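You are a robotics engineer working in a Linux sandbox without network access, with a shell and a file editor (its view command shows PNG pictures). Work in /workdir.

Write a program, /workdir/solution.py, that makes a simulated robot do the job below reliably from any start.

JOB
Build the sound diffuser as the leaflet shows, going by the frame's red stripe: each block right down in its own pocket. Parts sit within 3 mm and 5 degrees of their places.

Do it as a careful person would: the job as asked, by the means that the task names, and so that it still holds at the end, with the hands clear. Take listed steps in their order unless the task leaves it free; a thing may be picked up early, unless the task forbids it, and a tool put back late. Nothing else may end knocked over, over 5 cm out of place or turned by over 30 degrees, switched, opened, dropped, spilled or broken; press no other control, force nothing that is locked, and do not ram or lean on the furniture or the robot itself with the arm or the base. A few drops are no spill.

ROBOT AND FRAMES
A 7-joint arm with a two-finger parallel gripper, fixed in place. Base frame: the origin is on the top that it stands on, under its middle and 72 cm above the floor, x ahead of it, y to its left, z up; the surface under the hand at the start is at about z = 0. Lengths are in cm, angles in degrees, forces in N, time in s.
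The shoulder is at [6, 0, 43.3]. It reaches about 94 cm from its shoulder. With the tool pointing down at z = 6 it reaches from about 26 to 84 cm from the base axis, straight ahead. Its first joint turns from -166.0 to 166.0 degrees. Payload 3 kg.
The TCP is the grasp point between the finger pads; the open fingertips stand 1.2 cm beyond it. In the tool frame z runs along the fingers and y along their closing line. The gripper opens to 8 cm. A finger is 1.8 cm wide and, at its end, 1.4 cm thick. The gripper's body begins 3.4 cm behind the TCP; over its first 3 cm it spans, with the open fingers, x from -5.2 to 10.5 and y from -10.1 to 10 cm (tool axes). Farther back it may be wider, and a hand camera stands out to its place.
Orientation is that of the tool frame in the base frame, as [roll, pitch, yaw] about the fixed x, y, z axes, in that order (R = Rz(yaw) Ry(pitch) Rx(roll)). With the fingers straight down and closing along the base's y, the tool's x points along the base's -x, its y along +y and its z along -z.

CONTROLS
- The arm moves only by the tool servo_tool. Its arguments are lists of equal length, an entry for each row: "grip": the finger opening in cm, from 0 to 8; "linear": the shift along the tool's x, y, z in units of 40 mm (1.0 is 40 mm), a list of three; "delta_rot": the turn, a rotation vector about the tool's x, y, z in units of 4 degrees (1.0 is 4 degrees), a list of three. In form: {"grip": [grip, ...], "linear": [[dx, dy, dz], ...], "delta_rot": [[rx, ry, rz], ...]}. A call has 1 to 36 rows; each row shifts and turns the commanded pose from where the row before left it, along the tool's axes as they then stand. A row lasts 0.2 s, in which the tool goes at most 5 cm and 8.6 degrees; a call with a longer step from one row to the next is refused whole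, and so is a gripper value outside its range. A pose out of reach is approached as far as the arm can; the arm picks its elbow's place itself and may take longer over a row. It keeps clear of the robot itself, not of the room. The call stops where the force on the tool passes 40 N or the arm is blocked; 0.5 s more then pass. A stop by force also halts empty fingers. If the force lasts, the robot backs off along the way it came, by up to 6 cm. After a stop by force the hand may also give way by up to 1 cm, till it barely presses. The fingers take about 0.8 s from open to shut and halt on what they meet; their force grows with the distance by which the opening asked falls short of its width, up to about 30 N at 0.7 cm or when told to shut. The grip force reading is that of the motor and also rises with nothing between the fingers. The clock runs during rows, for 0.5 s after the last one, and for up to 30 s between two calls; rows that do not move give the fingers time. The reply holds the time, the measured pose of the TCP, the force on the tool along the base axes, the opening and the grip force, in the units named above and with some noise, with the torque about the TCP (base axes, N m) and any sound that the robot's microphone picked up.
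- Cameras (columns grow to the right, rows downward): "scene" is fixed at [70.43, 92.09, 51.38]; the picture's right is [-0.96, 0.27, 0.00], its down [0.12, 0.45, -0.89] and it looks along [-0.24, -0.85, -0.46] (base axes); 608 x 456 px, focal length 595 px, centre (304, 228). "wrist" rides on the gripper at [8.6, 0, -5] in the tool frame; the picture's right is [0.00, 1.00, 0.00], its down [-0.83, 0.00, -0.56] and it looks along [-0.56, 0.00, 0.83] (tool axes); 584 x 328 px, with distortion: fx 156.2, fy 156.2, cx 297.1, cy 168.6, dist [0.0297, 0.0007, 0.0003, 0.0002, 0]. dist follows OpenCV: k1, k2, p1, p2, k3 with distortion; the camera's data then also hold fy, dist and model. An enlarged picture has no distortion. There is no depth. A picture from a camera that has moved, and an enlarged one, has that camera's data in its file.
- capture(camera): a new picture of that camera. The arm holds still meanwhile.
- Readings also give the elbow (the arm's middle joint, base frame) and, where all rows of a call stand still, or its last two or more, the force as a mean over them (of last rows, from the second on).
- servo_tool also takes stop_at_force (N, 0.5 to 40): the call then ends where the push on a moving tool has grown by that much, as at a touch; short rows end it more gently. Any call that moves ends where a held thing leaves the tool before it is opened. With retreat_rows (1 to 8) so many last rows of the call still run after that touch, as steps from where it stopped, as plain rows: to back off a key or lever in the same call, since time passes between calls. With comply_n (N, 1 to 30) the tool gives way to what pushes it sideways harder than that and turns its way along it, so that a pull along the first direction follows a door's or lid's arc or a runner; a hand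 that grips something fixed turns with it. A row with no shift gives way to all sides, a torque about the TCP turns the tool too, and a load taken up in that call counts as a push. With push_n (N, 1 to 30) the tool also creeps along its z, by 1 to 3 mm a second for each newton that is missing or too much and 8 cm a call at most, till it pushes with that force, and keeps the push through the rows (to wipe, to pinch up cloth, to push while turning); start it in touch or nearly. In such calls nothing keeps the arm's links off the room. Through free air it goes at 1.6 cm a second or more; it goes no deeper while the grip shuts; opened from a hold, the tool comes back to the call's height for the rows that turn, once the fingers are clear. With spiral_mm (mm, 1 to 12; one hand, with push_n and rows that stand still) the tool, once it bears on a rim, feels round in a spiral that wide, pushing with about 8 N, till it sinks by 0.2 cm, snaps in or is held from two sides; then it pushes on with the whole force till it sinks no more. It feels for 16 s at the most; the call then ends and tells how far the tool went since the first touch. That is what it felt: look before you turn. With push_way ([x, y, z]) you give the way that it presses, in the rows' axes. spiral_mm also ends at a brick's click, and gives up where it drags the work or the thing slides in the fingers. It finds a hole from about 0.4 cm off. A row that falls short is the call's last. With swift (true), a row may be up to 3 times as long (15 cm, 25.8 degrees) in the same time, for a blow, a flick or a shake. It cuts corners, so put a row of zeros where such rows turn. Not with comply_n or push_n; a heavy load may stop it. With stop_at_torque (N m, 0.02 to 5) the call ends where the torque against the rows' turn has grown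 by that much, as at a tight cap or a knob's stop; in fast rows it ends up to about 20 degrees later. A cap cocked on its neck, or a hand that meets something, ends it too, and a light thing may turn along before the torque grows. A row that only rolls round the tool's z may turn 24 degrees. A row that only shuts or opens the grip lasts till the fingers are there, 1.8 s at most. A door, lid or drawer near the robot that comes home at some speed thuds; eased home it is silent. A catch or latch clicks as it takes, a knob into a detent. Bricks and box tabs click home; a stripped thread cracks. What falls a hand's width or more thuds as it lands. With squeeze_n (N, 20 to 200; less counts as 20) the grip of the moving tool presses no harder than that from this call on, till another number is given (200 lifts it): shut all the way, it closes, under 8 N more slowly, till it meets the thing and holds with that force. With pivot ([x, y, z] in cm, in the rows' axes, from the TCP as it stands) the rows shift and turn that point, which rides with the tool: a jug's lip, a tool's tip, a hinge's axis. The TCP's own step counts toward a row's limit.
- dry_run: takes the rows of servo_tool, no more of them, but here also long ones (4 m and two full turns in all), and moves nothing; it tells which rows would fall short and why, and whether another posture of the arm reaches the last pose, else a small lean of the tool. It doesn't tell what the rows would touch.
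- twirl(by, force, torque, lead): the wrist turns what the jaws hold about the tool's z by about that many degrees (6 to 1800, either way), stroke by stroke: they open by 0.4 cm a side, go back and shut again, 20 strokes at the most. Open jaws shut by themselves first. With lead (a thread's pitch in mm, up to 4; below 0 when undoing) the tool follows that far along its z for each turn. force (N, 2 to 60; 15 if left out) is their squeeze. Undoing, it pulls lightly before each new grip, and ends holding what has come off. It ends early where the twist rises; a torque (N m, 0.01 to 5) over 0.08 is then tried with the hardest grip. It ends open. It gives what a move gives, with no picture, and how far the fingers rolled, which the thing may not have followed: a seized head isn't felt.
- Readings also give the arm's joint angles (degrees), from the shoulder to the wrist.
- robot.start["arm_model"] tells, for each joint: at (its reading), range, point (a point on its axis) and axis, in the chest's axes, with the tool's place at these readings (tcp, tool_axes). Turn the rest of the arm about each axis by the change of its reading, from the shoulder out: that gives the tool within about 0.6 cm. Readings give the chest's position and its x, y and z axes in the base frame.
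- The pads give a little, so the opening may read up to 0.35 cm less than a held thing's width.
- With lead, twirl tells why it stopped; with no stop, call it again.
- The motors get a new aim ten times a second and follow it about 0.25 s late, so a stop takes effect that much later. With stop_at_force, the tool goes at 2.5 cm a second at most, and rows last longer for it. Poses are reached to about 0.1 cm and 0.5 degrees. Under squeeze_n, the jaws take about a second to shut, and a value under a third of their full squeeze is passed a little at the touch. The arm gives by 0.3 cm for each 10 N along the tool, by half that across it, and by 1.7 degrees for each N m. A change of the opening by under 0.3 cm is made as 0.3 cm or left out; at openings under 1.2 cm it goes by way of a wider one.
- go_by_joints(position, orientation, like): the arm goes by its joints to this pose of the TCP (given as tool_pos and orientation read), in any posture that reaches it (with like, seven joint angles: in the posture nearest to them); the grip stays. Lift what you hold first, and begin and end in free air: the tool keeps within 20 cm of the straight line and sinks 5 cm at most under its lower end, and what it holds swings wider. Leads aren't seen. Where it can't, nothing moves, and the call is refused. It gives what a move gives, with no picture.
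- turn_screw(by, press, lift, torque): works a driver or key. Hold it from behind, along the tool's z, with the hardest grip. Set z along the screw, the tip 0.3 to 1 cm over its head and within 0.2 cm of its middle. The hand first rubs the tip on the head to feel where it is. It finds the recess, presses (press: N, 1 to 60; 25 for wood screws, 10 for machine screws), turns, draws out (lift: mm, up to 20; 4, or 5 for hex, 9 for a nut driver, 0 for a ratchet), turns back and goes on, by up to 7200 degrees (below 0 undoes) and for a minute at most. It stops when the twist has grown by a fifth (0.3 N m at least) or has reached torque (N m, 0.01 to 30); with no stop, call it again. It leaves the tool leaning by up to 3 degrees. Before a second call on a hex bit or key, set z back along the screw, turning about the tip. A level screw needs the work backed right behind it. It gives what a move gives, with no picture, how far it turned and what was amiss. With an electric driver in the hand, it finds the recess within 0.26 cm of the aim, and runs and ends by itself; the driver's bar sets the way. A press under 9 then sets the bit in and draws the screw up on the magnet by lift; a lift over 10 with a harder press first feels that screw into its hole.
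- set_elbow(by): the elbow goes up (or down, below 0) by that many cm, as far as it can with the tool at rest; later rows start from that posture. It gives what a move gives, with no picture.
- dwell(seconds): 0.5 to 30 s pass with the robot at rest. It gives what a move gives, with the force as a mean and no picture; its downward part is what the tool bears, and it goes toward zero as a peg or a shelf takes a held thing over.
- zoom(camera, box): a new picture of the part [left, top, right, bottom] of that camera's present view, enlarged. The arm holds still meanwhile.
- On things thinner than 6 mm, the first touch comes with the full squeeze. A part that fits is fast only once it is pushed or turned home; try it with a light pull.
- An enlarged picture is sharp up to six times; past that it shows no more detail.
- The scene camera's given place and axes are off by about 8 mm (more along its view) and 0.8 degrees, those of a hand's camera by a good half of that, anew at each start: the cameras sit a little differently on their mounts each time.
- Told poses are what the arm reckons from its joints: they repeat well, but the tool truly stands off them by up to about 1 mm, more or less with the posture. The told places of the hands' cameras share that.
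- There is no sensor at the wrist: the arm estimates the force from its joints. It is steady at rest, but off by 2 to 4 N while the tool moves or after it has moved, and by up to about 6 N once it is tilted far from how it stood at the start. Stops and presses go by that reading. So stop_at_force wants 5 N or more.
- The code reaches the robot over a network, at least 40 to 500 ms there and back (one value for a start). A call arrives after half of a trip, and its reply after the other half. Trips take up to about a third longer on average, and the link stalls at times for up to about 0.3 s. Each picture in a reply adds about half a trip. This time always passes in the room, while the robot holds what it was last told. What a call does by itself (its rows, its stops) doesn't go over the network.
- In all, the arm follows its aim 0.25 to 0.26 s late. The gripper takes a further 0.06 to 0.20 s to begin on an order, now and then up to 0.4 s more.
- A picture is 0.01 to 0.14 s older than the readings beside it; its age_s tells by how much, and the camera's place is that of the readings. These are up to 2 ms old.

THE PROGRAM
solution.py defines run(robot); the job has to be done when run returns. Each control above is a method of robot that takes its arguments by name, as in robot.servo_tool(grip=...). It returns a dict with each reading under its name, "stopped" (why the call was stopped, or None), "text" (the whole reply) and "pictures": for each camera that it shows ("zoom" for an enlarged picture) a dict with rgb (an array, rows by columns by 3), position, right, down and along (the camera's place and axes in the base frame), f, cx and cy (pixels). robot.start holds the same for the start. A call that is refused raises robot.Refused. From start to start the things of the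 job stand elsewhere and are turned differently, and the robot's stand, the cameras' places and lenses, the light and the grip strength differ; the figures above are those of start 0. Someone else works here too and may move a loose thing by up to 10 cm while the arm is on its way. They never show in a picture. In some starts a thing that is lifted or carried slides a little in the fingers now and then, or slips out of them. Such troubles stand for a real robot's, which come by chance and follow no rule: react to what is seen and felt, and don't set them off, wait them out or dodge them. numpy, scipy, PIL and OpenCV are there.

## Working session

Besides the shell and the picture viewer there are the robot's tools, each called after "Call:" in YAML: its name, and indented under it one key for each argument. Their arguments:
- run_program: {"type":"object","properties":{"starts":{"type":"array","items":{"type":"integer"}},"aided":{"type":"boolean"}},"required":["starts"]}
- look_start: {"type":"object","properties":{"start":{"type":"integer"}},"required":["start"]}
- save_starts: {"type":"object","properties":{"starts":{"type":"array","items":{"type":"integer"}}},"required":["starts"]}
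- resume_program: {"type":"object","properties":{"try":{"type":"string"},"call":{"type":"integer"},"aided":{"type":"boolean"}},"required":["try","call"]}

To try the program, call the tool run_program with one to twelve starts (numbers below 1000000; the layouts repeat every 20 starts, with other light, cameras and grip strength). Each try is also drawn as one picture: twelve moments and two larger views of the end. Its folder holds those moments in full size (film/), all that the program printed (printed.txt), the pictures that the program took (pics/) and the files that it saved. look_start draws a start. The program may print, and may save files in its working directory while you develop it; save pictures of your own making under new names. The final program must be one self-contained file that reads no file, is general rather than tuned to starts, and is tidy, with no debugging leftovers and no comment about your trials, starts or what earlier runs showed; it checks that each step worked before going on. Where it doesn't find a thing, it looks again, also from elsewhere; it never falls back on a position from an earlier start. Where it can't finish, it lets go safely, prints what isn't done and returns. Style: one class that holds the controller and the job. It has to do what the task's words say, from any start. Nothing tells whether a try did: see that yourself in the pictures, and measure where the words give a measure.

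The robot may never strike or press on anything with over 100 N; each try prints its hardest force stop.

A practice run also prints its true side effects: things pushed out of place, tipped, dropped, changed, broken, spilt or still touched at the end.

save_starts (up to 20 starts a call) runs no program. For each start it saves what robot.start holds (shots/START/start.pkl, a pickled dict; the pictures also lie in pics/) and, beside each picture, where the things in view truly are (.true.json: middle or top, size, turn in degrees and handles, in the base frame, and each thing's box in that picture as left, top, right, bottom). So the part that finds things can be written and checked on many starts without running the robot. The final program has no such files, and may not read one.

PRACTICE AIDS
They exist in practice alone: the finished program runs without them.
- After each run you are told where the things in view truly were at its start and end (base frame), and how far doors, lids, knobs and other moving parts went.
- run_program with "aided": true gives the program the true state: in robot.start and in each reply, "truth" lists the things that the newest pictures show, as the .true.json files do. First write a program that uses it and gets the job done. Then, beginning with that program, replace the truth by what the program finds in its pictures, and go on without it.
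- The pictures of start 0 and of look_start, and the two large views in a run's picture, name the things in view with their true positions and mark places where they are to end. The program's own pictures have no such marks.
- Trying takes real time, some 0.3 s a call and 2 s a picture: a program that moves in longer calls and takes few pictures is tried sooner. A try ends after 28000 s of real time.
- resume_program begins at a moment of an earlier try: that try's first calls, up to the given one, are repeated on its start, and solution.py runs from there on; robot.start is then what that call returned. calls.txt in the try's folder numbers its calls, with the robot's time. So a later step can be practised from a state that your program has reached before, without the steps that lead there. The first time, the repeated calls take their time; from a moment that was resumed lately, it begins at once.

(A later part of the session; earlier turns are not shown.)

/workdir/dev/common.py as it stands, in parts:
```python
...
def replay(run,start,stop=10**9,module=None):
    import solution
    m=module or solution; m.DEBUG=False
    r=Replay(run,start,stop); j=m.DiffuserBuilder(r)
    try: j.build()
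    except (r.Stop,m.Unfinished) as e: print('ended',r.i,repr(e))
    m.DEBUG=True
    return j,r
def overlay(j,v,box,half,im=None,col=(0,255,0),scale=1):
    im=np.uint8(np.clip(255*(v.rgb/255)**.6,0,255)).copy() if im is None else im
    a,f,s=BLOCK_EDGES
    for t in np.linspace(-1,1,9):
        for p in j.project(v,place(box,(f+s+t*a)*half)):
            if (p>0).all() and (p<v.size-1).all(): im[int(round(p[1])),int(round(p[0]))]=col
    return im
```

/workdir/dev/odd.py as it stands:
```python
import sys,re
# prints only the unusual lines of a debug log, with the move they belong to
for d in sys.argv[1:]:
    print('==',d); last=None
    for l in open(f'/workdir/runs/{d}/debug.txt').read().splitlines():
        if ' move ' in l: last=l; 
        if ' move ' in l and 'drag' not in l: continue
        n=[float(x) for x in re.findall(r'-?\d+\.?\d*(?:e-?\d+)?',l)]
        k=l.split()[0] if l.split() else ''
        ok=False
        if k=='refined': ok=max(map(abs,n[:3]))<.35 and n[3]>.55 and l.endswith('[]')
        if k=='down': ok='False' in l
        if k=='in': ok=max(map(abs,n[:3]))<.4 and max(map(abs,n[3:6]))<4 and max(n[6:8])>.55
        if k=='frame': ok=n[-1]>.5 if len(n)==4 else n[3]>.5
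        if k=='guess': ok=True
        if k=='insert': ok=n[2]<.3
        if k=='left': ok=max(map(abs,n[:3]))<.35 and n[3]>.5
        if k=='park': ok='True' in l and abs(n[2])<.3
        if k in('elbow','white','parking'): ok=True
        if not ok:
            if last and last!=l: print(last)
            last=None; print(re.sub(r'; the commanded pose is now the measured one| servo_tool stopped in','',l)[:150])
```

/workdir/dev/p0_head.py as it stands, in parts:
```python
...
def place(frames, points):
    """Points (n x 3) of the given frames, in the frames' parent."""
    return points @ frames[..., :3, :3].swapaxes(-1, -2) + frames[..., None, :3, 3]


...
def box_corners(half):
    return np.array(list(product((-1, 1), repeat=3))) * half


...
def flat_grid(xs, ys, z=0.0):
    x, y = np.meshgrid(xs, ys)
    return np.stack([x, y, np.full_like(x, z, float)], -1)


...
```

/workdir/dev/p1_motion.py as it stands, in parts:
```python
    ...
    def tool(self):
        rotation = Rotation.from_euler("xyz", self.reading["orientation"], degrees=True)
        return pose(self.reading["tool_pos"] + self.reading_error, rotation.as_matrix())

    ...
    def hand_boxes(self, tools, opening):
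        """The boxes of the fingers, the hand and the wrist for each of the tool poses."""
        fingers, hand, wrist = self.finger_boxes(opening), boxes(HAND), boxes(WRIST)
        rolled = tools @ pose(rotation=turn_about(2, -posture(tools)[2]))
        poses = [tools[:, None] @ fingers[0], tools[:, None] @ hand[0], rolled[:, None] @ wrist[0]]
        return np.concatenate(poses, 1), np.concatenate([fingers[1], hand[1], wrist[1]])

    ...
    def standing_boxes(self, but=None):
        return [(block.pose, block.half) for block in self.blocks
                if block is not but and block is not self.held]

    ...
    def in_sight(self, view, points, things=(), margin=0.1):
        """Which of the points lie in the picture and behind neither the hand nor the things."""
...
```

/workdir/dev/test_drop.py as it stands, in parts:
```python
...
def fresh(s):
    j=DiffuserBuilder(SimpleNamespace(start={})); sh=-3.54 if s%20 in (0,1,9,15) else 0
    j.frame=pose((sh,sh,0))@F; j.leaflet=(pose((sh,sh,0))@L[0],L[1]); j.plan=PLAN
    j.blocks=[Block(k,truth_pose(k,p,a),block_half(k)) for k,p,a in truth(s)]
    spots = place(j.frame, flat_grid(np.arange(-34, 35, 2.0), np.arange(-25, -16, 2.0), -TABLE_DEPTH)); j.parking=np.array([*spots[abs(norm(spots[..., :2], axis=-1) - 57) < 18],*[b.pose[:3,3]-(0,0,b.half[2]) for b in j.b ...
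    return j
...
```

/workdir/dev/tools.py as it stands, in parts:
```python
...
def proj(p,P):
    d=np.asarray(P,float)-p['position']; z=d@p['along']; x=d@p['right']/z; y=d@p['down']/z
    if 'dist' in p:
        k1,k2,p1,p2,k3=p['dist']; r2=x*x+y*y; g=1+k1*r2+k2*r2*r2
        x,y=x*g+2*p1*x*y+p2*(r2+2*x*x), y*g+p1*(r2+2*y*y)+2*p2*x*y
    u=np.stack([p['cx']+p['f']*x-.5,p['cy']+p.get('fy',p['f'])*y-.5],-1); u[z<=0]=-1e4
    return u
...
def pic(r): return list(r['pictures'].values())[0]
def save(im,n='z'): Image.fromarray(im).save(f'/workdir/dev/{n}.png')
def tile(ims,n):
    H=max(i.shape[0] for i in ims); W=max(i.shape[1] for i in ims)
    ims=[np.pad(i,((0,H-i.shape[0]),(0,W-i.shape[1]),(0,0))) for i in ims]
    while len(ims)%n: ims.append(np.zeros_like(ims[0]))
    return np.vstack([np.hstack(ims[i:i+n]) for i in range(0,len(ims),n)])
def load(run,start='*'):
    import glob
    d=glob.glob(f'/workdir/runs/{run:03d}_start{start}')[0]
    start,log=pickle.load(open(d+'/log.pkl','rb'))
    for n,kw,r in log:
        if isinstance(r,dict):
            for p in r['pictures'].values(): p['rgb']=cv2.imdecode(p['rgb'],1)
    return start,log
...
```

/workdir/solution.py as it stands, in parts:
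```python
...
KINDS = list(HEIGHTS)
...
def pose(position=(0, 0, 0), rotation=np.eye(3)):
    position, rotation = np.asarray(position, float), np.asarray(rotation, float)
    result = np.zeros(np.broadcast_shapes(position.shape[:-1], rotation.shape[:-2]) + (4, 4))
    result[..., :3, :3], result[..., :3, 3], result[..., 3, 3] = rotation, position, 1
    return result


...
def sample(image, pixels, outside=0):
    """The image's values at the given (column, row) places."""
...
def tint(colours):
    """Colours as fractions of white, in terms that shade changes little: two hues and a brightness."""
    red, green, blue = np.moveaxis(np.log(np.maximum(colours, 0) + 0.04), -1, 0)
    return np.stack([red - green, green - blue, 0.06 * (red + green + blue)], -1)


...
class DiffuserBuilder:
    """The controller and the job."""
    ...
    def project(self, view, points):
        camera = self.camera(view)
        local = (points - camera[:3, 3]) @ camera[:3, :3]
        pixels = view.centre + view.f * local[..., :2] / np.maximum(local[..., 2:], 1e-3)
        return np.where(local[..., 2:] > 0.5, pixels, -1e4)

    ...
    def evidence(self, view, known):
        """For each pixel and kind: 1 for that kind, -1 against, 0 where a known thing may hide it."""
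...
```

```bash
cd /workdir/dev; python odd.py 014_start17 014_start14 014_start13 | grep -v "^calibrated"
```

```text
== 014_start17
125.5 move cream [39.3 11.3  2.4] to (2, 1) lean [10. 10.] cost 2.6
  FORCED DROP at [58.2 23.4  9.3] cream
  found cream [58.2  23.48  3.41] 0.0
159.9 move brown [69.6 32.   5.5] to [46.2 32.7  4.3] lean [-0.  0.] cost 5.0
  !! 76 row 4: the held thing left the tool [] [69.64, 32.06, 15.44] [24.0, 49.9, 3.3, 84.9, -3.3, 45.4, -16.0]
  found brown [69.76 32.15  5.47] 0.0
268.5 move teal [49.   1.7  4.5] to [53.2 39.8  3.3] lean [0. 0.] cost 5.2
  FORCED DROP at [52.9 36.8 17.5] teal
  there? cream [58.2 23.5  3.4] 0.42 1.69
  found teal [52.94 36.69  3.28] 0.0
437.1 move orange [64.9 36.7  3.5] to (3, 3) lean [0. 0.] cost 0.0
  insert [0.05 0.1  0.72] [-0.3, -0.5, 1.8] [0.12, 0.12, 0.02] True
  spiral [-0.2   0.27 -0.1 ] [-0.33 -0.05  0.1 ] None
508.0 move orange [34.5 -3.1  3.5] to (1, 0) lean [10. 10.] cost 1.1
  there? cream [52.5 12.2  3.4] 0.27 0.75
  gone cream [52.5 12.2  3.4]
  found orange [36.22 -8.47  3.57] 0.0
  there? cream [63.9 17.9  3.4] 0.48 0.69
  there? cream [52.5 17.8  3.4] 0.27 1.0
  gone cream [52.5 17.8  3.4]
  !! 269 row 9: the force on the tool passed its limit at 40 N (the readings are from after the stop) [] [43.87, -38.63, 24.07] [-27.3, 19.6, -21.2, 1
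  found cream [52.44 17.8   3.43] 0.0
  found cream [52.49 12.22  3.49] 0.0
663.5 move orange [29.8  1.7  3.6] to (2, 4) lean [10. 10.] cost 2.4
  insert [0.01 0.05 0.76] [0.9, 0.7, 1.7] [0.04, 0.19, 0.07] True
  !! 312 row 10: it sank and bears again, or is held from two sides [] [49.95, 14.92, 6.48] [7.9, 35.9, 8.0, 133.1, -25.5, 19.7, -6.7]
  spiral [ 0.35 -0.09  0.11] [-0.16 -0.31 -0.14] stopped in row 10: it sank and bears again, or is held from two sides
  left [0.   0.   0.09] 0.32
  found orange [49.88 14.87  4.36] 0.0
705.2 move teal [57.5 46.9  3.3] to (1, 3) lean [0. 0.] cost 0.1
  insert [0.01 0.06 0.65] [0.0, -0.8, 0.1] [0.24, 0.15, 0.02] True
  !! 332 row 10: it sank and bears again, or is held from two sides [] [55.42, 15.34, 7.45] [-8.3, 40.7, 19.9, 126.1, -43.3, 19.4, -87.5]
  spiral [-0.24  0.35  0.03] [-0.42 -0.08 -0.03] stopped in row 10: it sank and bears again, or is held from two sides
745.5 move teal [52.9 36.7  3.3] to (0, 0) lean [-0.  0.] cost 0.1
  insert [0.02 0.05 0.64] [0.1, 0.0, 2.5] [0.1, 0.28, -0.09] True
  !! 346 row 10: it sank and bears again, or is held from two sides [] [66.75, 20.9, 7.38] [-4.6, 54.1, 24.2, 98.8, -34.4, 35.2, -96.2]
  spiral [-0.09  0.   -0.07] [-0.06  0.06  0.07] stopped in row 10: it sank and bears again, or is held from two sides
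822.3 move teal [84.1 36.8  4.4] to [54.6 41.2  3.3] lean [-37. -37.] cost 9.3
  FORCED DROP at [84.  36.8  9.6] teal
  found teal [84.04 36.7   4.44] 0.0
910.3 move brown [44.7 42.6  4.2] to (0, 2) lean [0. 0.] cost 0.0
  !! 423 row 6: the held thing left the tool [] [44.63, 42.71, 17.65] [60.4, 28.8, -12.0, 121.3, 11.9, 30.7, -49.9]
  found brown [41.39 49.87  1.62] 90.0
962.5 move brown [37.9 35.2  4.3] to (2, 0) lean [0. 0.] cost 0.1
  insert [0.04 0.09 0.69] [0.3, 1.1, 3.0] [0.19, 0.26, -0.06] True
  !! 455 row 10: it sank and bears again, or is held from two sides [] [60.99, 26.47, 9.39] [34.5, 43.7, -8.2, 109.9, 12.4, 27.3, -117.9]
  spiral [-0.09  0.08 -0.07] [-0.12  0.01  0.07] stopped in row 10: it sank and bears again, or is held from two sides
1075.1 move brown [46.2 32.7  4.3] to (1, 1) lean [-0. -0.] cost 0.4
  !! 503 row 7: the held thing left the tool [] [46.16, 32.77, 18.46] [73.7, 24.5, -31.9, 132.5, 27.3, 29.0, 62.1]
  found brown [52.   36.23  1.69] 90.0
1142.0 move brown [41.9 39.7  4.3] to (1, 1) lean [-0. -0.] cost 0.1
  there? brown [61.  20.8  6.4] 0.4 0.81
  there? cream [63.7 17.9  3.4] 0.47 1.25
  found brown [60.96 20.8   6.4 ] 0.0
  there? orange [49.7 20.5  4.4] 0.43 1.38
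The diffuser is built.
== 014_start14
87.5 move cream [39.5 11.5  2.5] to (2, 1) lean [10. 10.] cost 2.8
  FORCED DROP at [39.4 11.5  7.6] cream
  found cream [39.49 11.46  2.54] 0.0
119.8 move cream [39.5 11.5  2.5] to (2, 1) lean [10. 10.] cost 2.8
  FORCED DROP at [51.3 19.1 15.3] cream
  found cream [52.57 18.35  4.32] 89.0
154.6 move teal [44.4  6.7  4.6] to [43.6 35.7  3.4] lean [-0.  0.] cost 5.4
  FORCED DROP at [44.3  6.7  8.6] teal
  in hand [ 0.15  0.02 -1.67] [-0.   9.9  0.1] [0.43 0.59 0.86]
  park True [0.06 0.03 0.43] [1.8, 0.3, -0.2]
  found teal [53.9  39.96  3.36] 0.0
199.5 move cream [52.6 18.3  4.3] to [39.4 25.8  1.8] lean [-14.  57.] cost 11.9
  found cream [39.64 25.72  1.34] 0.0
244.5 move cream [39.6 25.7  1.3] to (3, 0) lean [-0. -0.] cost 1.1
  FORCED DROP at [39.7 25.7  6.4] cream
  found cream [39.74 25.66  1.31] 0.0
278.5 move cream [39.7 25.7  1.3] to (3, 0) lean [-0. -0.] cost 1.1
  FORCED DROP at [47.8 27.3 14.2] cream
  found cream [43.05 31.98  1.73] 90.0
394.4 move cream [44.4 -2.9  2.6] to (1, 4) lean [20. 20.] cost 2.8
  refined [-0.04 -0.04 -0.  ] 0.55 []
421.8 move cream [43.1 32.   1.7] to [54.9 49.9  1.8] lean [-15.  57.] cost 10.9
  refined [ 0.11 -0.09  0.  ] 0.45 [('cream', array([43.2, 31.9,  1.7]))]
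  found cream [43.04 31.99  1.72] 90.0
441.4 move cream [43.  32.   1.7] to [54.9 49.9  1.8] lean [-15.  57.] cost 10.9
  refined [-0.02 -0.    0.  ] 0.23 []
  found cream [54.99 49.94  1.33] 0.0
661.6 move orange [65.  36.9  3.6] to (3, 3) lean [-0.  0.] cost 0.0
  insert [0.02 0.09 0.73] [0.1, 0.4, -0.8] [-0.03, -0.01, 0.1] True
  !! 319 row 10: it sank and bears again, or is held from two sides [] [49.99, 20.78, 5.53] [18.7, 38.5, 3.9, 132.9, -15.0, 9.1, -98.6]
  spiral [ 0.02  0.03 -0.01] [-0.01 -0.04  0.01] stopped in row 10: it sank and bears again, or is held from two sides
743.6 move orange [29.9  1.9  3.5] to (2, 4) lean [10. 10.] cost 2.6
  down True [0.94 0.17 1.91] [ 0.2 -0.  -0.1]
  found orange [29.93  1.86  3.54] 0.0
819.9 move orange [34.7 -3.   3.6] to (3, 1) lean [10. 10.] cost 2.2
  FORCED DROP at [34.7 -3.  12.5] orange
  found orange [34.73 -2.99  3.62] 0.0
1153.7 move brown [46.4 32.9  4.3] to (2, 0) lean [ 0. -0.] cost 0.1
The diffuser is built.
== 014_start13
95.0 move cream [39.5 11.4  2.5] to (2, 1) lean [10. 10.] cost 2.9
  FORCED DROP at [39.4 11.4  7.5] cream
  found cream [39.48 11.31  2.49] 0.0
131.0 move cream [39.5 11.3  2.5] to (0, 1) lean [10. 10.] cost 2.8
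  FORCED DROP at [39.5 11.3  5.5] cream
  found cream [39.45 11.29  2.5 ] 0.0
168.0 move cream [39.5 11.3  2.5] to (0, 1) lean [10. 10.] cost 2.8
  FORCED DROP at [39.4 11.2  5.7] cream
  found cream [39.44 11.27  2.48] 0.0
237.5 move orange [39.5  1.7  3.5] to [46.3 32.8  2.3] lean [-0.  0.] cost 6.0
  FORCED DROP at [39.5  1.8  6.6] orange
  in hand [ 0.11  0.01 -2.08] [-0. 25.  0.] [0.26 0.44 0.83]
  park True [0.09 0.08 0.48] [-0.8, 2.1, 0.9]
  found orange [46.37 32.2   2.32] 0.0
284.9 move cream [34.7  6.5  2.5] to (2, 3) lean [10. 10.] cost 1.9
  found cream [40.58  3.53  2.53] 0.0
347.6 move cream [40.6  3.5  2.5] to (0, 1) lean [-0.  0.] cost 1.6
  FORCED DROP at [40.7  3.5  5.4] cream
    reposture [20.6, -20.8, 0.8, 142.6, 0.2, 57.9, 1.2] 390.1
  found cream [40.65  3.52  2.52] 0.0
452.3 move cream [44.3 -3.1  2.5] to (1, 4) lean [20. 20.] cost 2.3
  in hand [-0.81  0.   -0.44] [  0.1 -42.6   0. ] [0.19 0.85 0.7 ]
  no room for the hand
  found cream [52.69 12.27  3.39] 0.0
574.2 move teal [69.7 41.6  4.5] to [54.8 49.8  3.3] lean [-0.  0.] cost 5.1
  FORCED DROP at [69.8 41.6  8.5] teal
  in hand [ 0.03  0.01 -2.22] [ 0.  11.4  0. ] [0.33 0.52 0.85]
  found teal [54.51 49.55  3.3 ] 0.0
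763.5 move orange [34.7 -3.1  3.5] to (2, 4) lean [10. 10.] cost 2.1
  insert [ 0.05 -0.02  0.69] [1.4, -0.8, 0.2] [0.12, 0.15, -0.03] True
  !! 348 row 10: it sank and bears again, or is held from two sides [] [49.73, 15.03, 6.11] [19.5, 35.9, 1.2, 134.1, 35.8, 15.6, 30.8]
  spiral [-0.14 -0.22  0.02] [-0.05 -0.25 -0.03] stopped in row 10: it sank and bears again, or is held from two sides
856.3 move teal [53.4 39.8  3.3] to (1, 3) lean [-0.  0.] cost 0.1
  !! 383 row 8: the held thing left the tool [] [53.38, 39.9, 17.56] [12.6, 38.1, 28.3, 110.1, -27.9, 38.7, -122.8]
  there? teal [54.5 49.6  3.3] 0.12 3.38
  gone teal [54.5 49.6  3.3]
  found teal [54.84 51.6   3.25] 0.0
  found teal [52.67 46.39  1.65] 90.0
1214.3 move brown [46.4 32.8  4.3] to (1, 1) lean [0. 0.] cost 0.1
The diffuser is built.
```

```bash
cd /workdir/dev; python - <<'E'
import tools,numpy as np,cv2
st,log=tools.load(14,17)
for i in range(252,276):
    n,k,r=log[i]
    if n!='zoom': print(i+1,n,r['time_s'],r['tool_pos'],r['orientation'],r['elbow'],r['ft_force'],(r['stopped'] or '')[:30])
ims=[tools.pic(log[i][2])['rgb'] for i in range(260,274) if log[i][0]=='zoom']
print([i+1 for i in range(260,274) if log[i][0]=='zoom'])
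ims=[st['pictures']['scene']['rgb'],st['pictures']['wrist']['rgb']]+ims
tools.save(tools.tile([cv2.resize(np.uint8(255*(i/255)**.55),(480,int(480*i.shape[0]/i.shape[1]))) for i in ims],3))
E
```

```text
253 servo_tool 559.4 [37.39, -31.74, 21.41] [179.7, -20.1, 60.3] [16.41, -9.22, 72.9] [-0.2, -0.8, 2.1] 
255 servo_tool 563.0 [16.21, -25.98, 21.44] [-179.9, -20.1, 89.8] [4.38, -4.19, 75.68] [1.9, -0.4, 0.9] 
257 set_elbow 565.1 [16.21, -25.98, 21.44] [-179.9, -20.1, 89.8] [4.38, -4.19, 75.68] [1.8, -0.4, 1.0] 
258 servo_tool 569.6 [30.61, 4.78, 21.35] [-180.0, -20.0, -179.9] [6.99, 0.89, 75.9] [-0.5, -0.9, 0.7] 
260 servo_tool 573.5 [16.11, 29.83, 21.36] [180.0, -20.0, -120.0] [7.31, 6.68, 75.21] [0.9, -0.9, 0.9] 
262 set_elbow 574.6 [16.11, 29.82, 21.36] [180.0, -20.0, -120.0] [7.31, 6.68, 75.21] [1.0, -0.9, 0.9] 
263 servo_tool 579.0 [36.2, 25.86, 21.38] [-179.8, -20.1, 150.0] [15.09, 5.71, 74.11] [-1.6, 2.1, 0.4] 
265 servo_tool 586.3 [49.14, -27.58, 24.09] [179.7, 0.2, 89.8] [19.31, -6.19, 72.5] [0.2, 1.6, 0.1] 
267 servo_tool 589.7 [31.43, -32.41, 24.1] [-179.9, 0.0, 89.9] [10.19, -6.12, 75.09] [2.2, 1.5, -0.1] 
269 servo_tool 592.1 [43.87, -38.63, 24.07] [-179.6, -12.8, 71.0] [20.5, -10.79, 70.49] [-1.6, -0.4, 1.6] stopped in row 9: the force on
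270 servo_tool 598.3 [54.69, 11.43, 24.11] [-179.9, -0.1, 150.0] [19.48, 2.7, 72.88] [1.2, -1.8, 0.5] 
272 servo_tool 601.6 [67.74, 24.57, 24.08] [-179.9, 0.0, 150.0] [28.99, 7.7, 65.2] [0.2, 0.3, 1.2] 
274 servo_tool 606.0 [73.32, 9.39, 21.36] [179.9, -20.2, 90.1] [32.0, 1.19, 63.0] [-0.7, -0.5, 0.9] 
276 servo_tool 615.1 [36.2, -8.35, 13.34] [179.9, -10.2, 131.9] [20.01, -3.09, 72.58] [0.3, -1.7, 1.7] 
[261, 264, 266, 268, 271, 273]
```

View /workdir/dev/z.png

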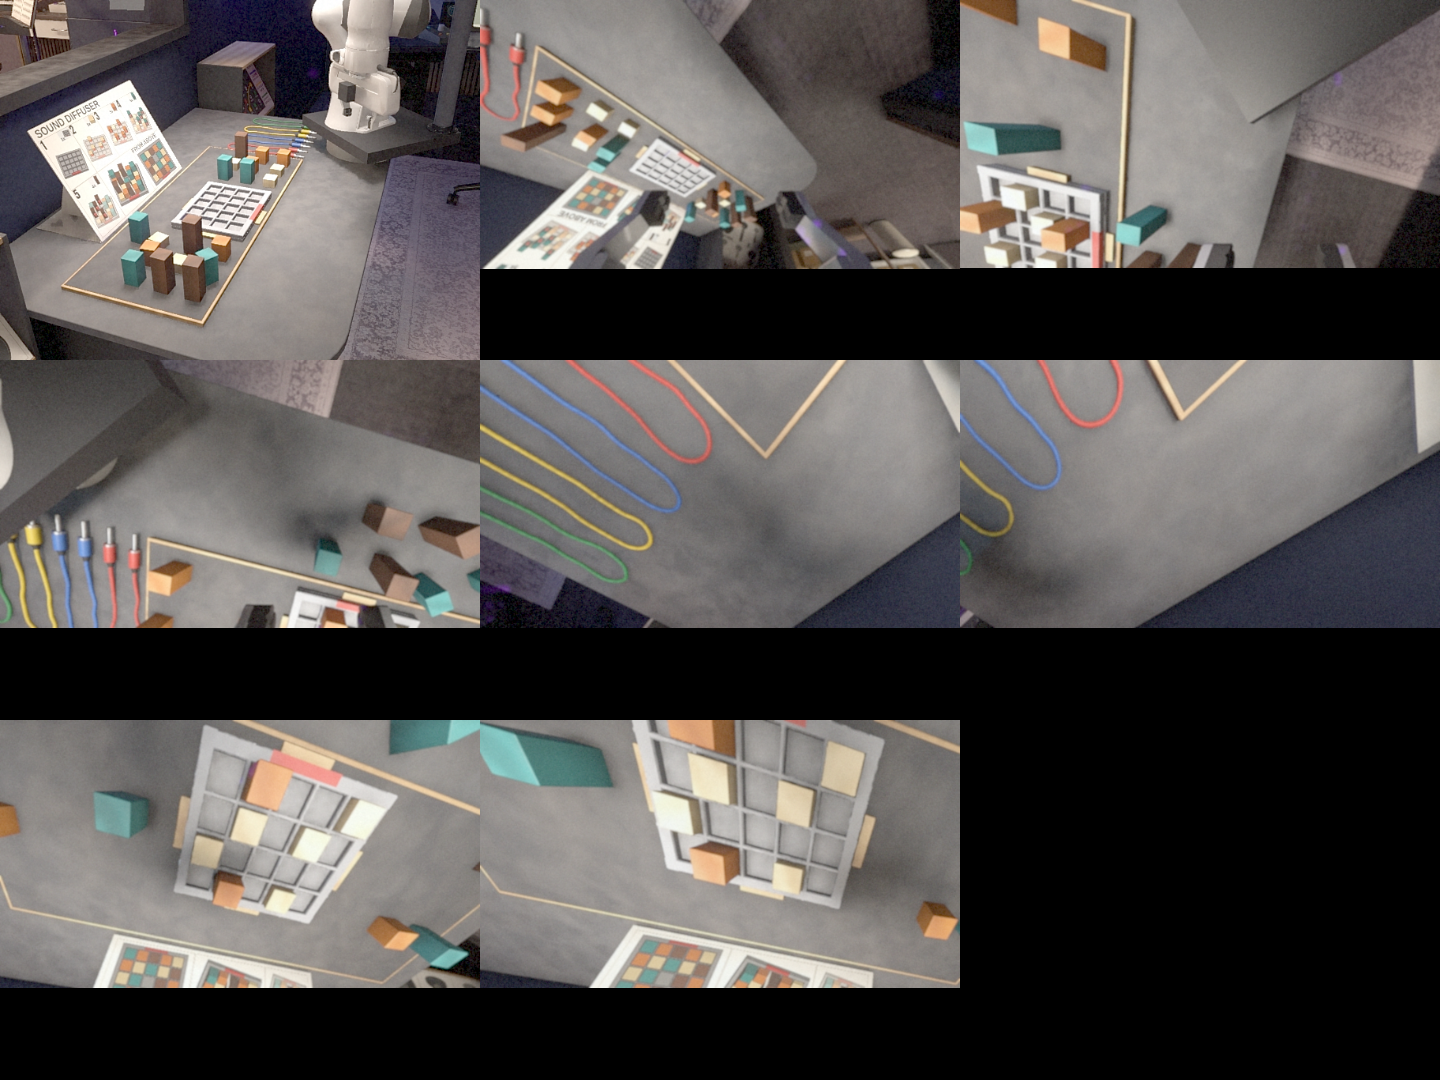

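```bash
cd /workdir/dev; cat > t13.py <<'E'
from test_drop import *
st,log=tools.load(14,17)
j=fresh(17); j.reading=log[268][2]; 
P,H=j.hand_boxes(j.tool[None],4.7)
for p,h in zip(P[0],H):
    c=place(inv(j.frame)@p,box_corners(h)); i=c[:,1].argmax(); print(c[i].round(1),c[:,2].min().round(1),c[:,2].max().round(1))
c=place(inv(j.frame)@j.leaflet[0],box_corners(j.leaflet[1])); print('leaflet',c.round(1))
p=st['pictures']['scene']; im=cv2.resize(np.uint8(255*(p['rgb']/255)**.5),None,fx=2,fy=2)
def ln(a,b,col,t=''):
    u=tools.proj(p,place(j.frame,np.linspace(a,b,60)))*2
    u=u[(abs(u)<3000).all(1)]
    cv2.polylines(im,[np.int32(u)],False,col,1)
    v=u[(u>5).all(1)&(u<(1150,900)).all(1)]
    if len(v): cv2.putText(im,t,tuple(map(int,v[len(v)//2])),0,.5,col)
for y in (-36,20,30,40): ln((-45,y,-2.1),(90,y,-2.1),(0,255,0),f'y{y}')
for x in (-50,-43,50,60,70,80,90): ln((x,-36,-2.1),(x,40,-2.1),(255,255,0),f'x{x}')
for z in (20,25,30): ln((-45,36,z),(90,36,z),(255,0,255),f'y36 z{z}')
tools.save(im)
E
python t13.py
```

```text
[49.6 35.8 22.5] 20.6 22.9
[49.7 37.3 25. ] 22.5 25.5
[52.3 30.3 22.6] 20.6 23.0
[52.9 30.6 25.1] 22.5 25.5
[48.8 42.6 26.9] 24.7 28.0
[51.  43.9 33.5] 26.6 35.0
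[45.  31.2 30.9] 27.4 31.7
[49.2 32.6 32.4] 28.7 33.3
[55.8 36.7 29.2] 24.9 29.7
[55.2 40.  36.5] 31.2 39.3
[50.7 39.7 49.8] 36.3 51.8
[42.6 30.5 48.8] 40.1 49.7
leaflet [[-21.9  28.9  -6. ]
 [-22.   21.7  -1.5]
 [-21.9  45.9  21.4]
 [-21.9  38.7  25.9]
 [ 21.9  28.8  -6. ]
 [ 21.9  21.6  -1.5]
 [ 22.   45.8  21.4]
 [ 21.9  38.5  25.9]]
```

View /workdir/dev/z.png

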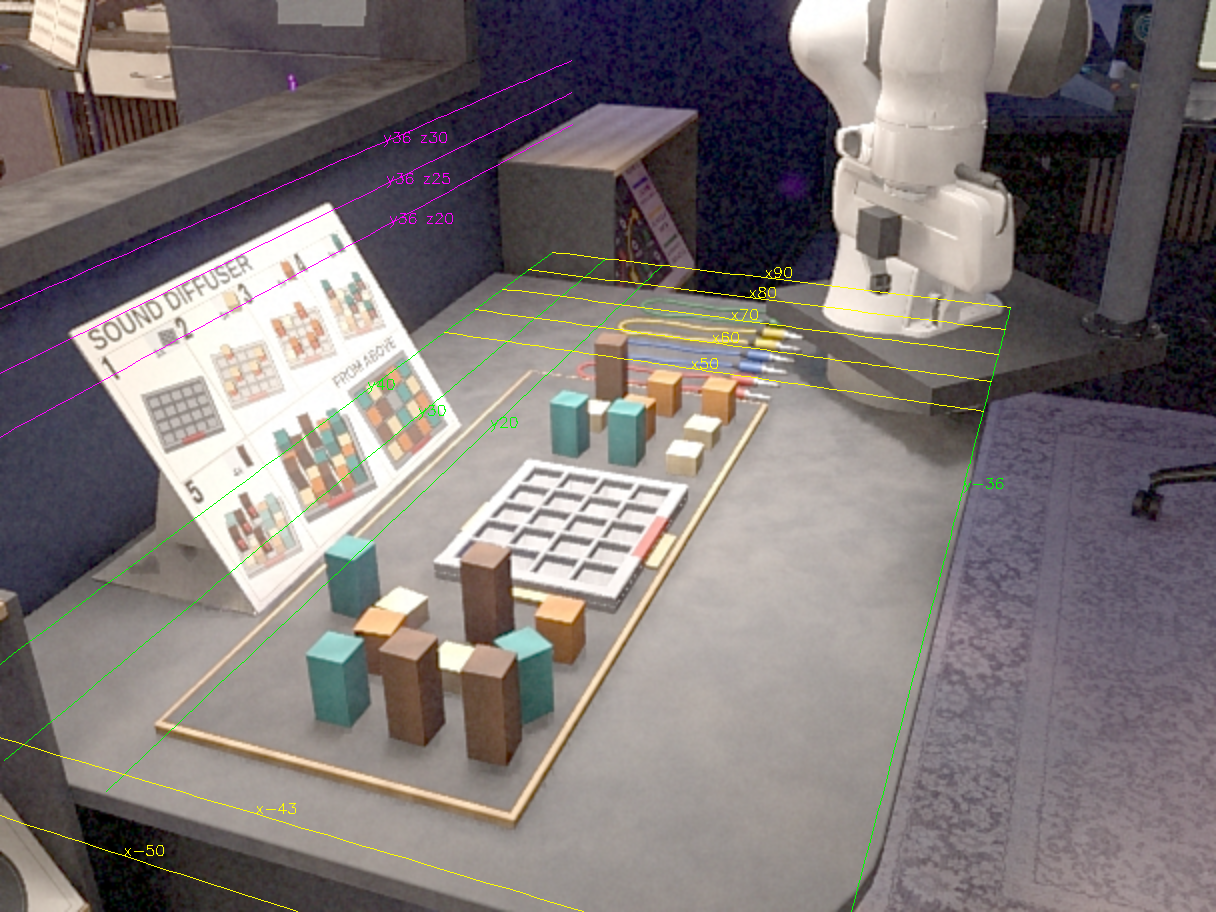

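```bash
cd /workdir/dev; cat >> common.py <<'E'
import importlib.util, io, contextlib
def old(run,s):
    sp=importlib.util.spec_from_file_location(f'old{run}_{s}',f'/workdir/runs/{run:03d}_start{s}/solution.py'); m=importlib.util.module_from_spec(sp); sys.modules[sp.name]=m; sp.loader.exec_module(m); return m
def quiet(): return contextlib.redirect_stdout(io.StringIO())
E
cat > t14.py <<'E'
from common import *
run,s=int(sys.argv[1]),int(sys.argv[2]); m=old(run,s); orig=m.DiffuserBuilder.is_there; out=[]; real=sys.stdout
def spy(self,b,views):
    r=orig(self,b,views)
    if r is False and b.pocket:
        for v in views:
            e=self.evidence(v,[o for o in self.blocks if o is not b])[KINDS.index(b.kind)]
            c=self.project(v,b.pose[None,:3,3])[0].astype(int); sl=np.s_[max(c[1]-55,0):c[1]+55,max(c[0]-55,0):c[0]+55]
            a=overlay(self,v,b.pose,b.half,np.uint8(v.rgb).copy())[sl]
            out.extend(cv2.resize(x,(220,220)) for x in (a,np.uint8(np.dstack([e]*3)*127+128)[sl]))
            top=sample(v.rgb,self.project(v,b.pose[None,:3,3]+(0,0,b.half[2])))[0]
            print(self.reading['time_s'],b.kind,top.round(),tint(top/self.white).round(2),self.white.round(),file=real)
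    return r
m.DiffuserBuilder.is_there=spy
with quiet(): replay(run,s,module=m)
tools.save(tools.tile(out,6))
E
python t14.py 14 17
```

```text
536.0 cream [246. 254. 246.] [-0.04  0.02  0.03] [222. 221. 219.]
536.0 cream [240. 246. 245.] [-0.03 -0.01  0.02] [222. 221. 219.]
550.4 cream [239. 244. 231.] [-0.03  0.04  0.02] [222. 221. 219.]
550.4 cream [235. 242. 233.] [-0.03  0.02  0.02] [222. 221. 219.]
1174.0 brown [48. 35. 28.] [ 0.25  0.16 -0.28] [222. 221. 219.]
```

View /workdir/dev/z.png

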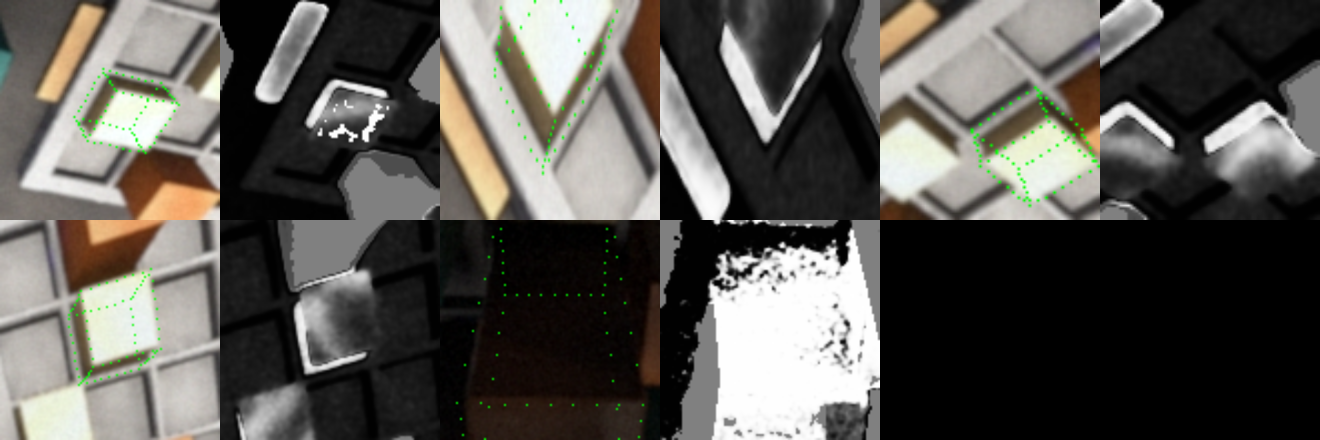

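```bash
cd /workdir/dev; cat > t15.py <<'E'
from common import *
real=sys.stdout
for run,s in [tuple(map(int,a.split(':'))) for a in sys.argv[1:]]:
    m=old(run,s); orig=m.DiffuserBuilder.look; rim=[]; top=[]; sat=[]; ratio=[]
    def spy(self,points=None):
        v=orig(self,points)
        if self.parking is not None and not self.held:
            rgb=cv2.GaussianBlur(v.rgb,(0,0),.8)
            P=place(self.frame,np.concatenate([flat_grid(np.linspace(-10,10,30),(8.6,),1).reshape(-1,3),flat_grid((-10.6,10.6),np.linspace(-8,8,20),1).reshape(-1,3)]))
            ok=self.in_sight(v,P,self.standing_boxes(),.4)
            if ok.sum()>10: rim.append(np.percentile(sample(rgb,self.project(v,P[ok]))[:,:2].min(1),95))
            for b in self.blocks:
                p=b.pose[None,:3,3]+(0,0,1.3)
                if b.kind=='cream' and b.pocket and self.in_sight(v,p,self.standing_boxes(but=b),.5)[0]: top.append(sample(rgb,self.project(v,p))[0])
            sat.append(rgb.reshape(-1,3).max(0))
        return v
    m.DiffuserBuilder.look=spy
    with quiet(): j,r=replay(run,s,300,module=m)
    top=np.array(top); T=tint(top/j.white); pale=T[:,1]<.09
    print(s,'white',j.white.round(),'rim95',np.percentile(rim,(5,50,95)).round(),'top',np.percentile(top[:,:2].min(1),(5,50,95)).round(),'pale',pale.sum(),len(pale),top[pale][:,:2].min() if pale.any() else '','max',np.max(sat,0).round(),flush=True)
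E
(python t15.py 14:17 14:12 14:13 14:14 14:16 > /tmp/a.txt 2>&1 & python t15.py 14:19 12:5 12:6 12:10 12:11 > /tmp/b.txt 2>&1; wait); cat /tmp/a.txt /tmp/b.txt; grep -h white ../runs/0{08,09,10,11}_*/debug.txt
```

```text
17 white [222. 221. 219.] rim95 [176. 223. 239.] top [142. 236. 251.] pale 40 65 228.27237 max [255. 255. 255.]
12 white [186. 176. 174.] rim95 [158. 182. 205.] top [ 91. 218. 254.] pale 0 48  max [255. 255. 234.]
13 white [192. 182. 179.] rim95 [169. 189. 217.] top [125. 226. 241.] pale 0 22  max [255. 255. 247.]
14 white [196. 166. 152.] rim95 [155. 190. 204.] top [152. 227. 239.] pale 0 9  max [255. 255. 235.]
16 white [246. 239. 240.] rim95 [193. 238. 255.] top [109. 254. 255.] pale 33 66 253.7965 max [255. 255. 255.]
19 white [180. 178. 179.] rim95 [156. 181. 199.] top [119. 220. 240.] pale 0 88  max [255. 255. 221.]
5 white [177. 175. 181.] rim95 [137. 184. 197.] top [134. 219. 250.] pale 0 68  max [255. 255. 255.]
6 white [186. 171. 161.] rim95 [137. 188. 209.] top [150. 234. 249.] pale 0 30  max [255. 255. 234.]
10 white [183. 174. 169.] rim95 [153. 180. 196.] top [124. 220. 242.] pale 0 70  max [255. 254. 242.]
11 white [205. 191. 184.] rim95 [161. 202. 214.] top [132. 243. 254.] pale 0 59  max [255. 255. 235.]
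white [196.55371 182.12695 181.75293]
white [219.83057 210.30273 207.17627]
white [199.56592 184.04883 170.64062]
white [231.84424 222.80566 213.67188]
white [220.60938 211.26611 208.37402]
white [203.61621 184.96484 171.72754]
white [200.      184.76172 170.98242]grep: ../runs/008_*/debug.txt: No such file or directory
```

```bash
cd /workdir/dev; sed -n '/^452.3/,/^5[0-9][0-9].* move/p' ../runs/014_start13/debug.txt | cut -c1-140 | head -14; python - <<'E'
import tools,numpy as np,cv2
st,log=tools.load(14,13); ims=[]; t=0
for i,(n,k,r) in enumerate(log):
    t=r.get('time_s',t)
    if 452<t<492:
        if n=='zoom': ims.append(tools.pic(r)['rgb'])
        else: print(i+1,n,t,r['tool_pos'],r['orientation'],r['width'],k.get('grip',[0])[0],r['ft_force'],(r['stopped'] or '')[:30])
tools.save(tools.tile([cv2.resize(i,(400,int(400*i.shape[0]/i.shape[1]))) for i in ims[:3]],3))
E
```

```text
452.3 move cream [44.3 -3.1  2.5] to (1, 4) lean [20. 20.] cost 2.3
  refined [-0.05 -0.   -0.01] 0.61 []
  down False [ 0.08  0.12 -0.03] [ 0.1 -0.2  0.2]
  in hand [-0.81  0.   -0.44] [  0.1 -42.6   0. ] [0.19 0.85 0.7 ]
  frame [56.98 19.34] -135.03 0.87
  no room for the hand
  guess cream 0.93 [52.69 12.27  3.39] 0.0 0.88 1.28
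  found cream [52.69 12.27  3.39] 0.0
490.3 move brown [69.8 32.   5.4] to [37.9 24.3  4.3] lean [-0.  0.] cost 5.3
  refined [ 0.03  0.05 -0.  ] 0.88 []
  down False [-0.08  0.07 -0.  ] [ 0.2  0.1 -0.1]
  in hand [0.03 0.02 0.02] [0.  0.4 0.1] [0.81 0.75 0.82]
  park True [ 0.    0.   -0.08] [-0.1, 0.8, 1.6]
  left [-0.05 -0.09 -0.05] 1.0
193 servo_tool 452.3 [36.46, 34.33, 13.67] [-179.9, -1.4, 180.0] 4.06 4.1 [0.2, 0.2, -0.1] 
195 servo_tool 458.4 [44.28, -3.0, 13.45] [179.7, -19.9, -133.0] 4.65 4.7 [-0.5, 0.3, 1.5] 
197 servo_tool 460.1 [44.22, -2.91, 12.93] [-179.6, -20.3, -132.7] 4.65 4.7 [-0.5, 1.6, 1.1] 
198 servo_tool 464.8 [44.33, -2.82, 3.76] [-179.8, -19.8, -132.6] 4.65 4.7 [-0.4, 2.5, 1.7] 
199 servo_tool 466.5 [44.35, -2.8, 3.77] [179.7, -19.9, -132.2] 3.33 0.0 [-1.1, 2.0, 3.1] 
200 servo_tool 471.3 [52.8, 12.43, 7.69] [-179.8, -19.8, -135.1] 3.33 0.0 [0.2, 0.6, 1.8] 
203 servo_tool 474.9 [52.8, 12.44, 5.44] [-179.8, -19.8, -135.0] 3.33 0.0 [-1.8, 0.7, 3.0] stopped in row 10: the force o
204 servo_tool 476.1 [52.81, 12.45, 5.44] [-179.8, -19.8, -135.1] 4.09 4.1 [-1.8, 0.8, 3.4] 
205 servo_tool 478.0 [52.81, 12.44, 13.98] [-179.8, -19.8, -135.1] 4.09 4.1 [-0.5, 0.3, 2.2] 
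206 servo_tool 481.9 [54.2, 5.85, 24.02] [-179.9, 0.0, -150.1] 4.09 4.1 [-0.8, 0.2, -0.2] 
208 servo_tool 485.6 [49.5, 23.7, 24.06] [-179.9, 0.0, -150.1] 4.09 4.1 [-1.5, 1.5, 0.9] 
210 servo_tool 490.3 [65.29, 20.99, 21.4] [180.0, -20.4, 150.0] 4.09 4.1 [-0.9, 1.8, 1.8] 
```

View /workdir/dev/z.png

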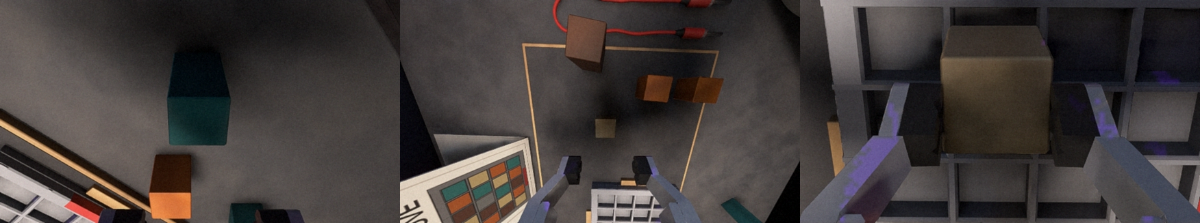

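```bash
cd /workdir/dev; cat > t16.py <<'E'
from common import *
run,s,T=int(sys.argv[1]),int(sys.argv[2]),float(sys.argv[3]); m=old(run,s); orig=m.DiffuserBuilder.measure_hold; out=[]
def spy(self,v):
    a=v.tool@self.held.in_hand; r=orig(self,v)
    if abs(self.reading['time_s']-T)<3:
        out.append(np.uint8(255*(v.rgb/255)**.6))
        out.append(overlay(self,v,a,self.held.half)); out.append(overlay(self,v,v.tool@self.held.in_hand,self.held.half,col=(255,0,0)))
    return r
m.DiffuserBuilder.measure_hold=spy
with quiet(): replay(run,s,int(sys.argv[4]),module=m)
tools.save(tools.tile([o[:,80:-80] for o in out],3))
E
python t16.py 14 13 471.3 204
```

```text
(no output)
```

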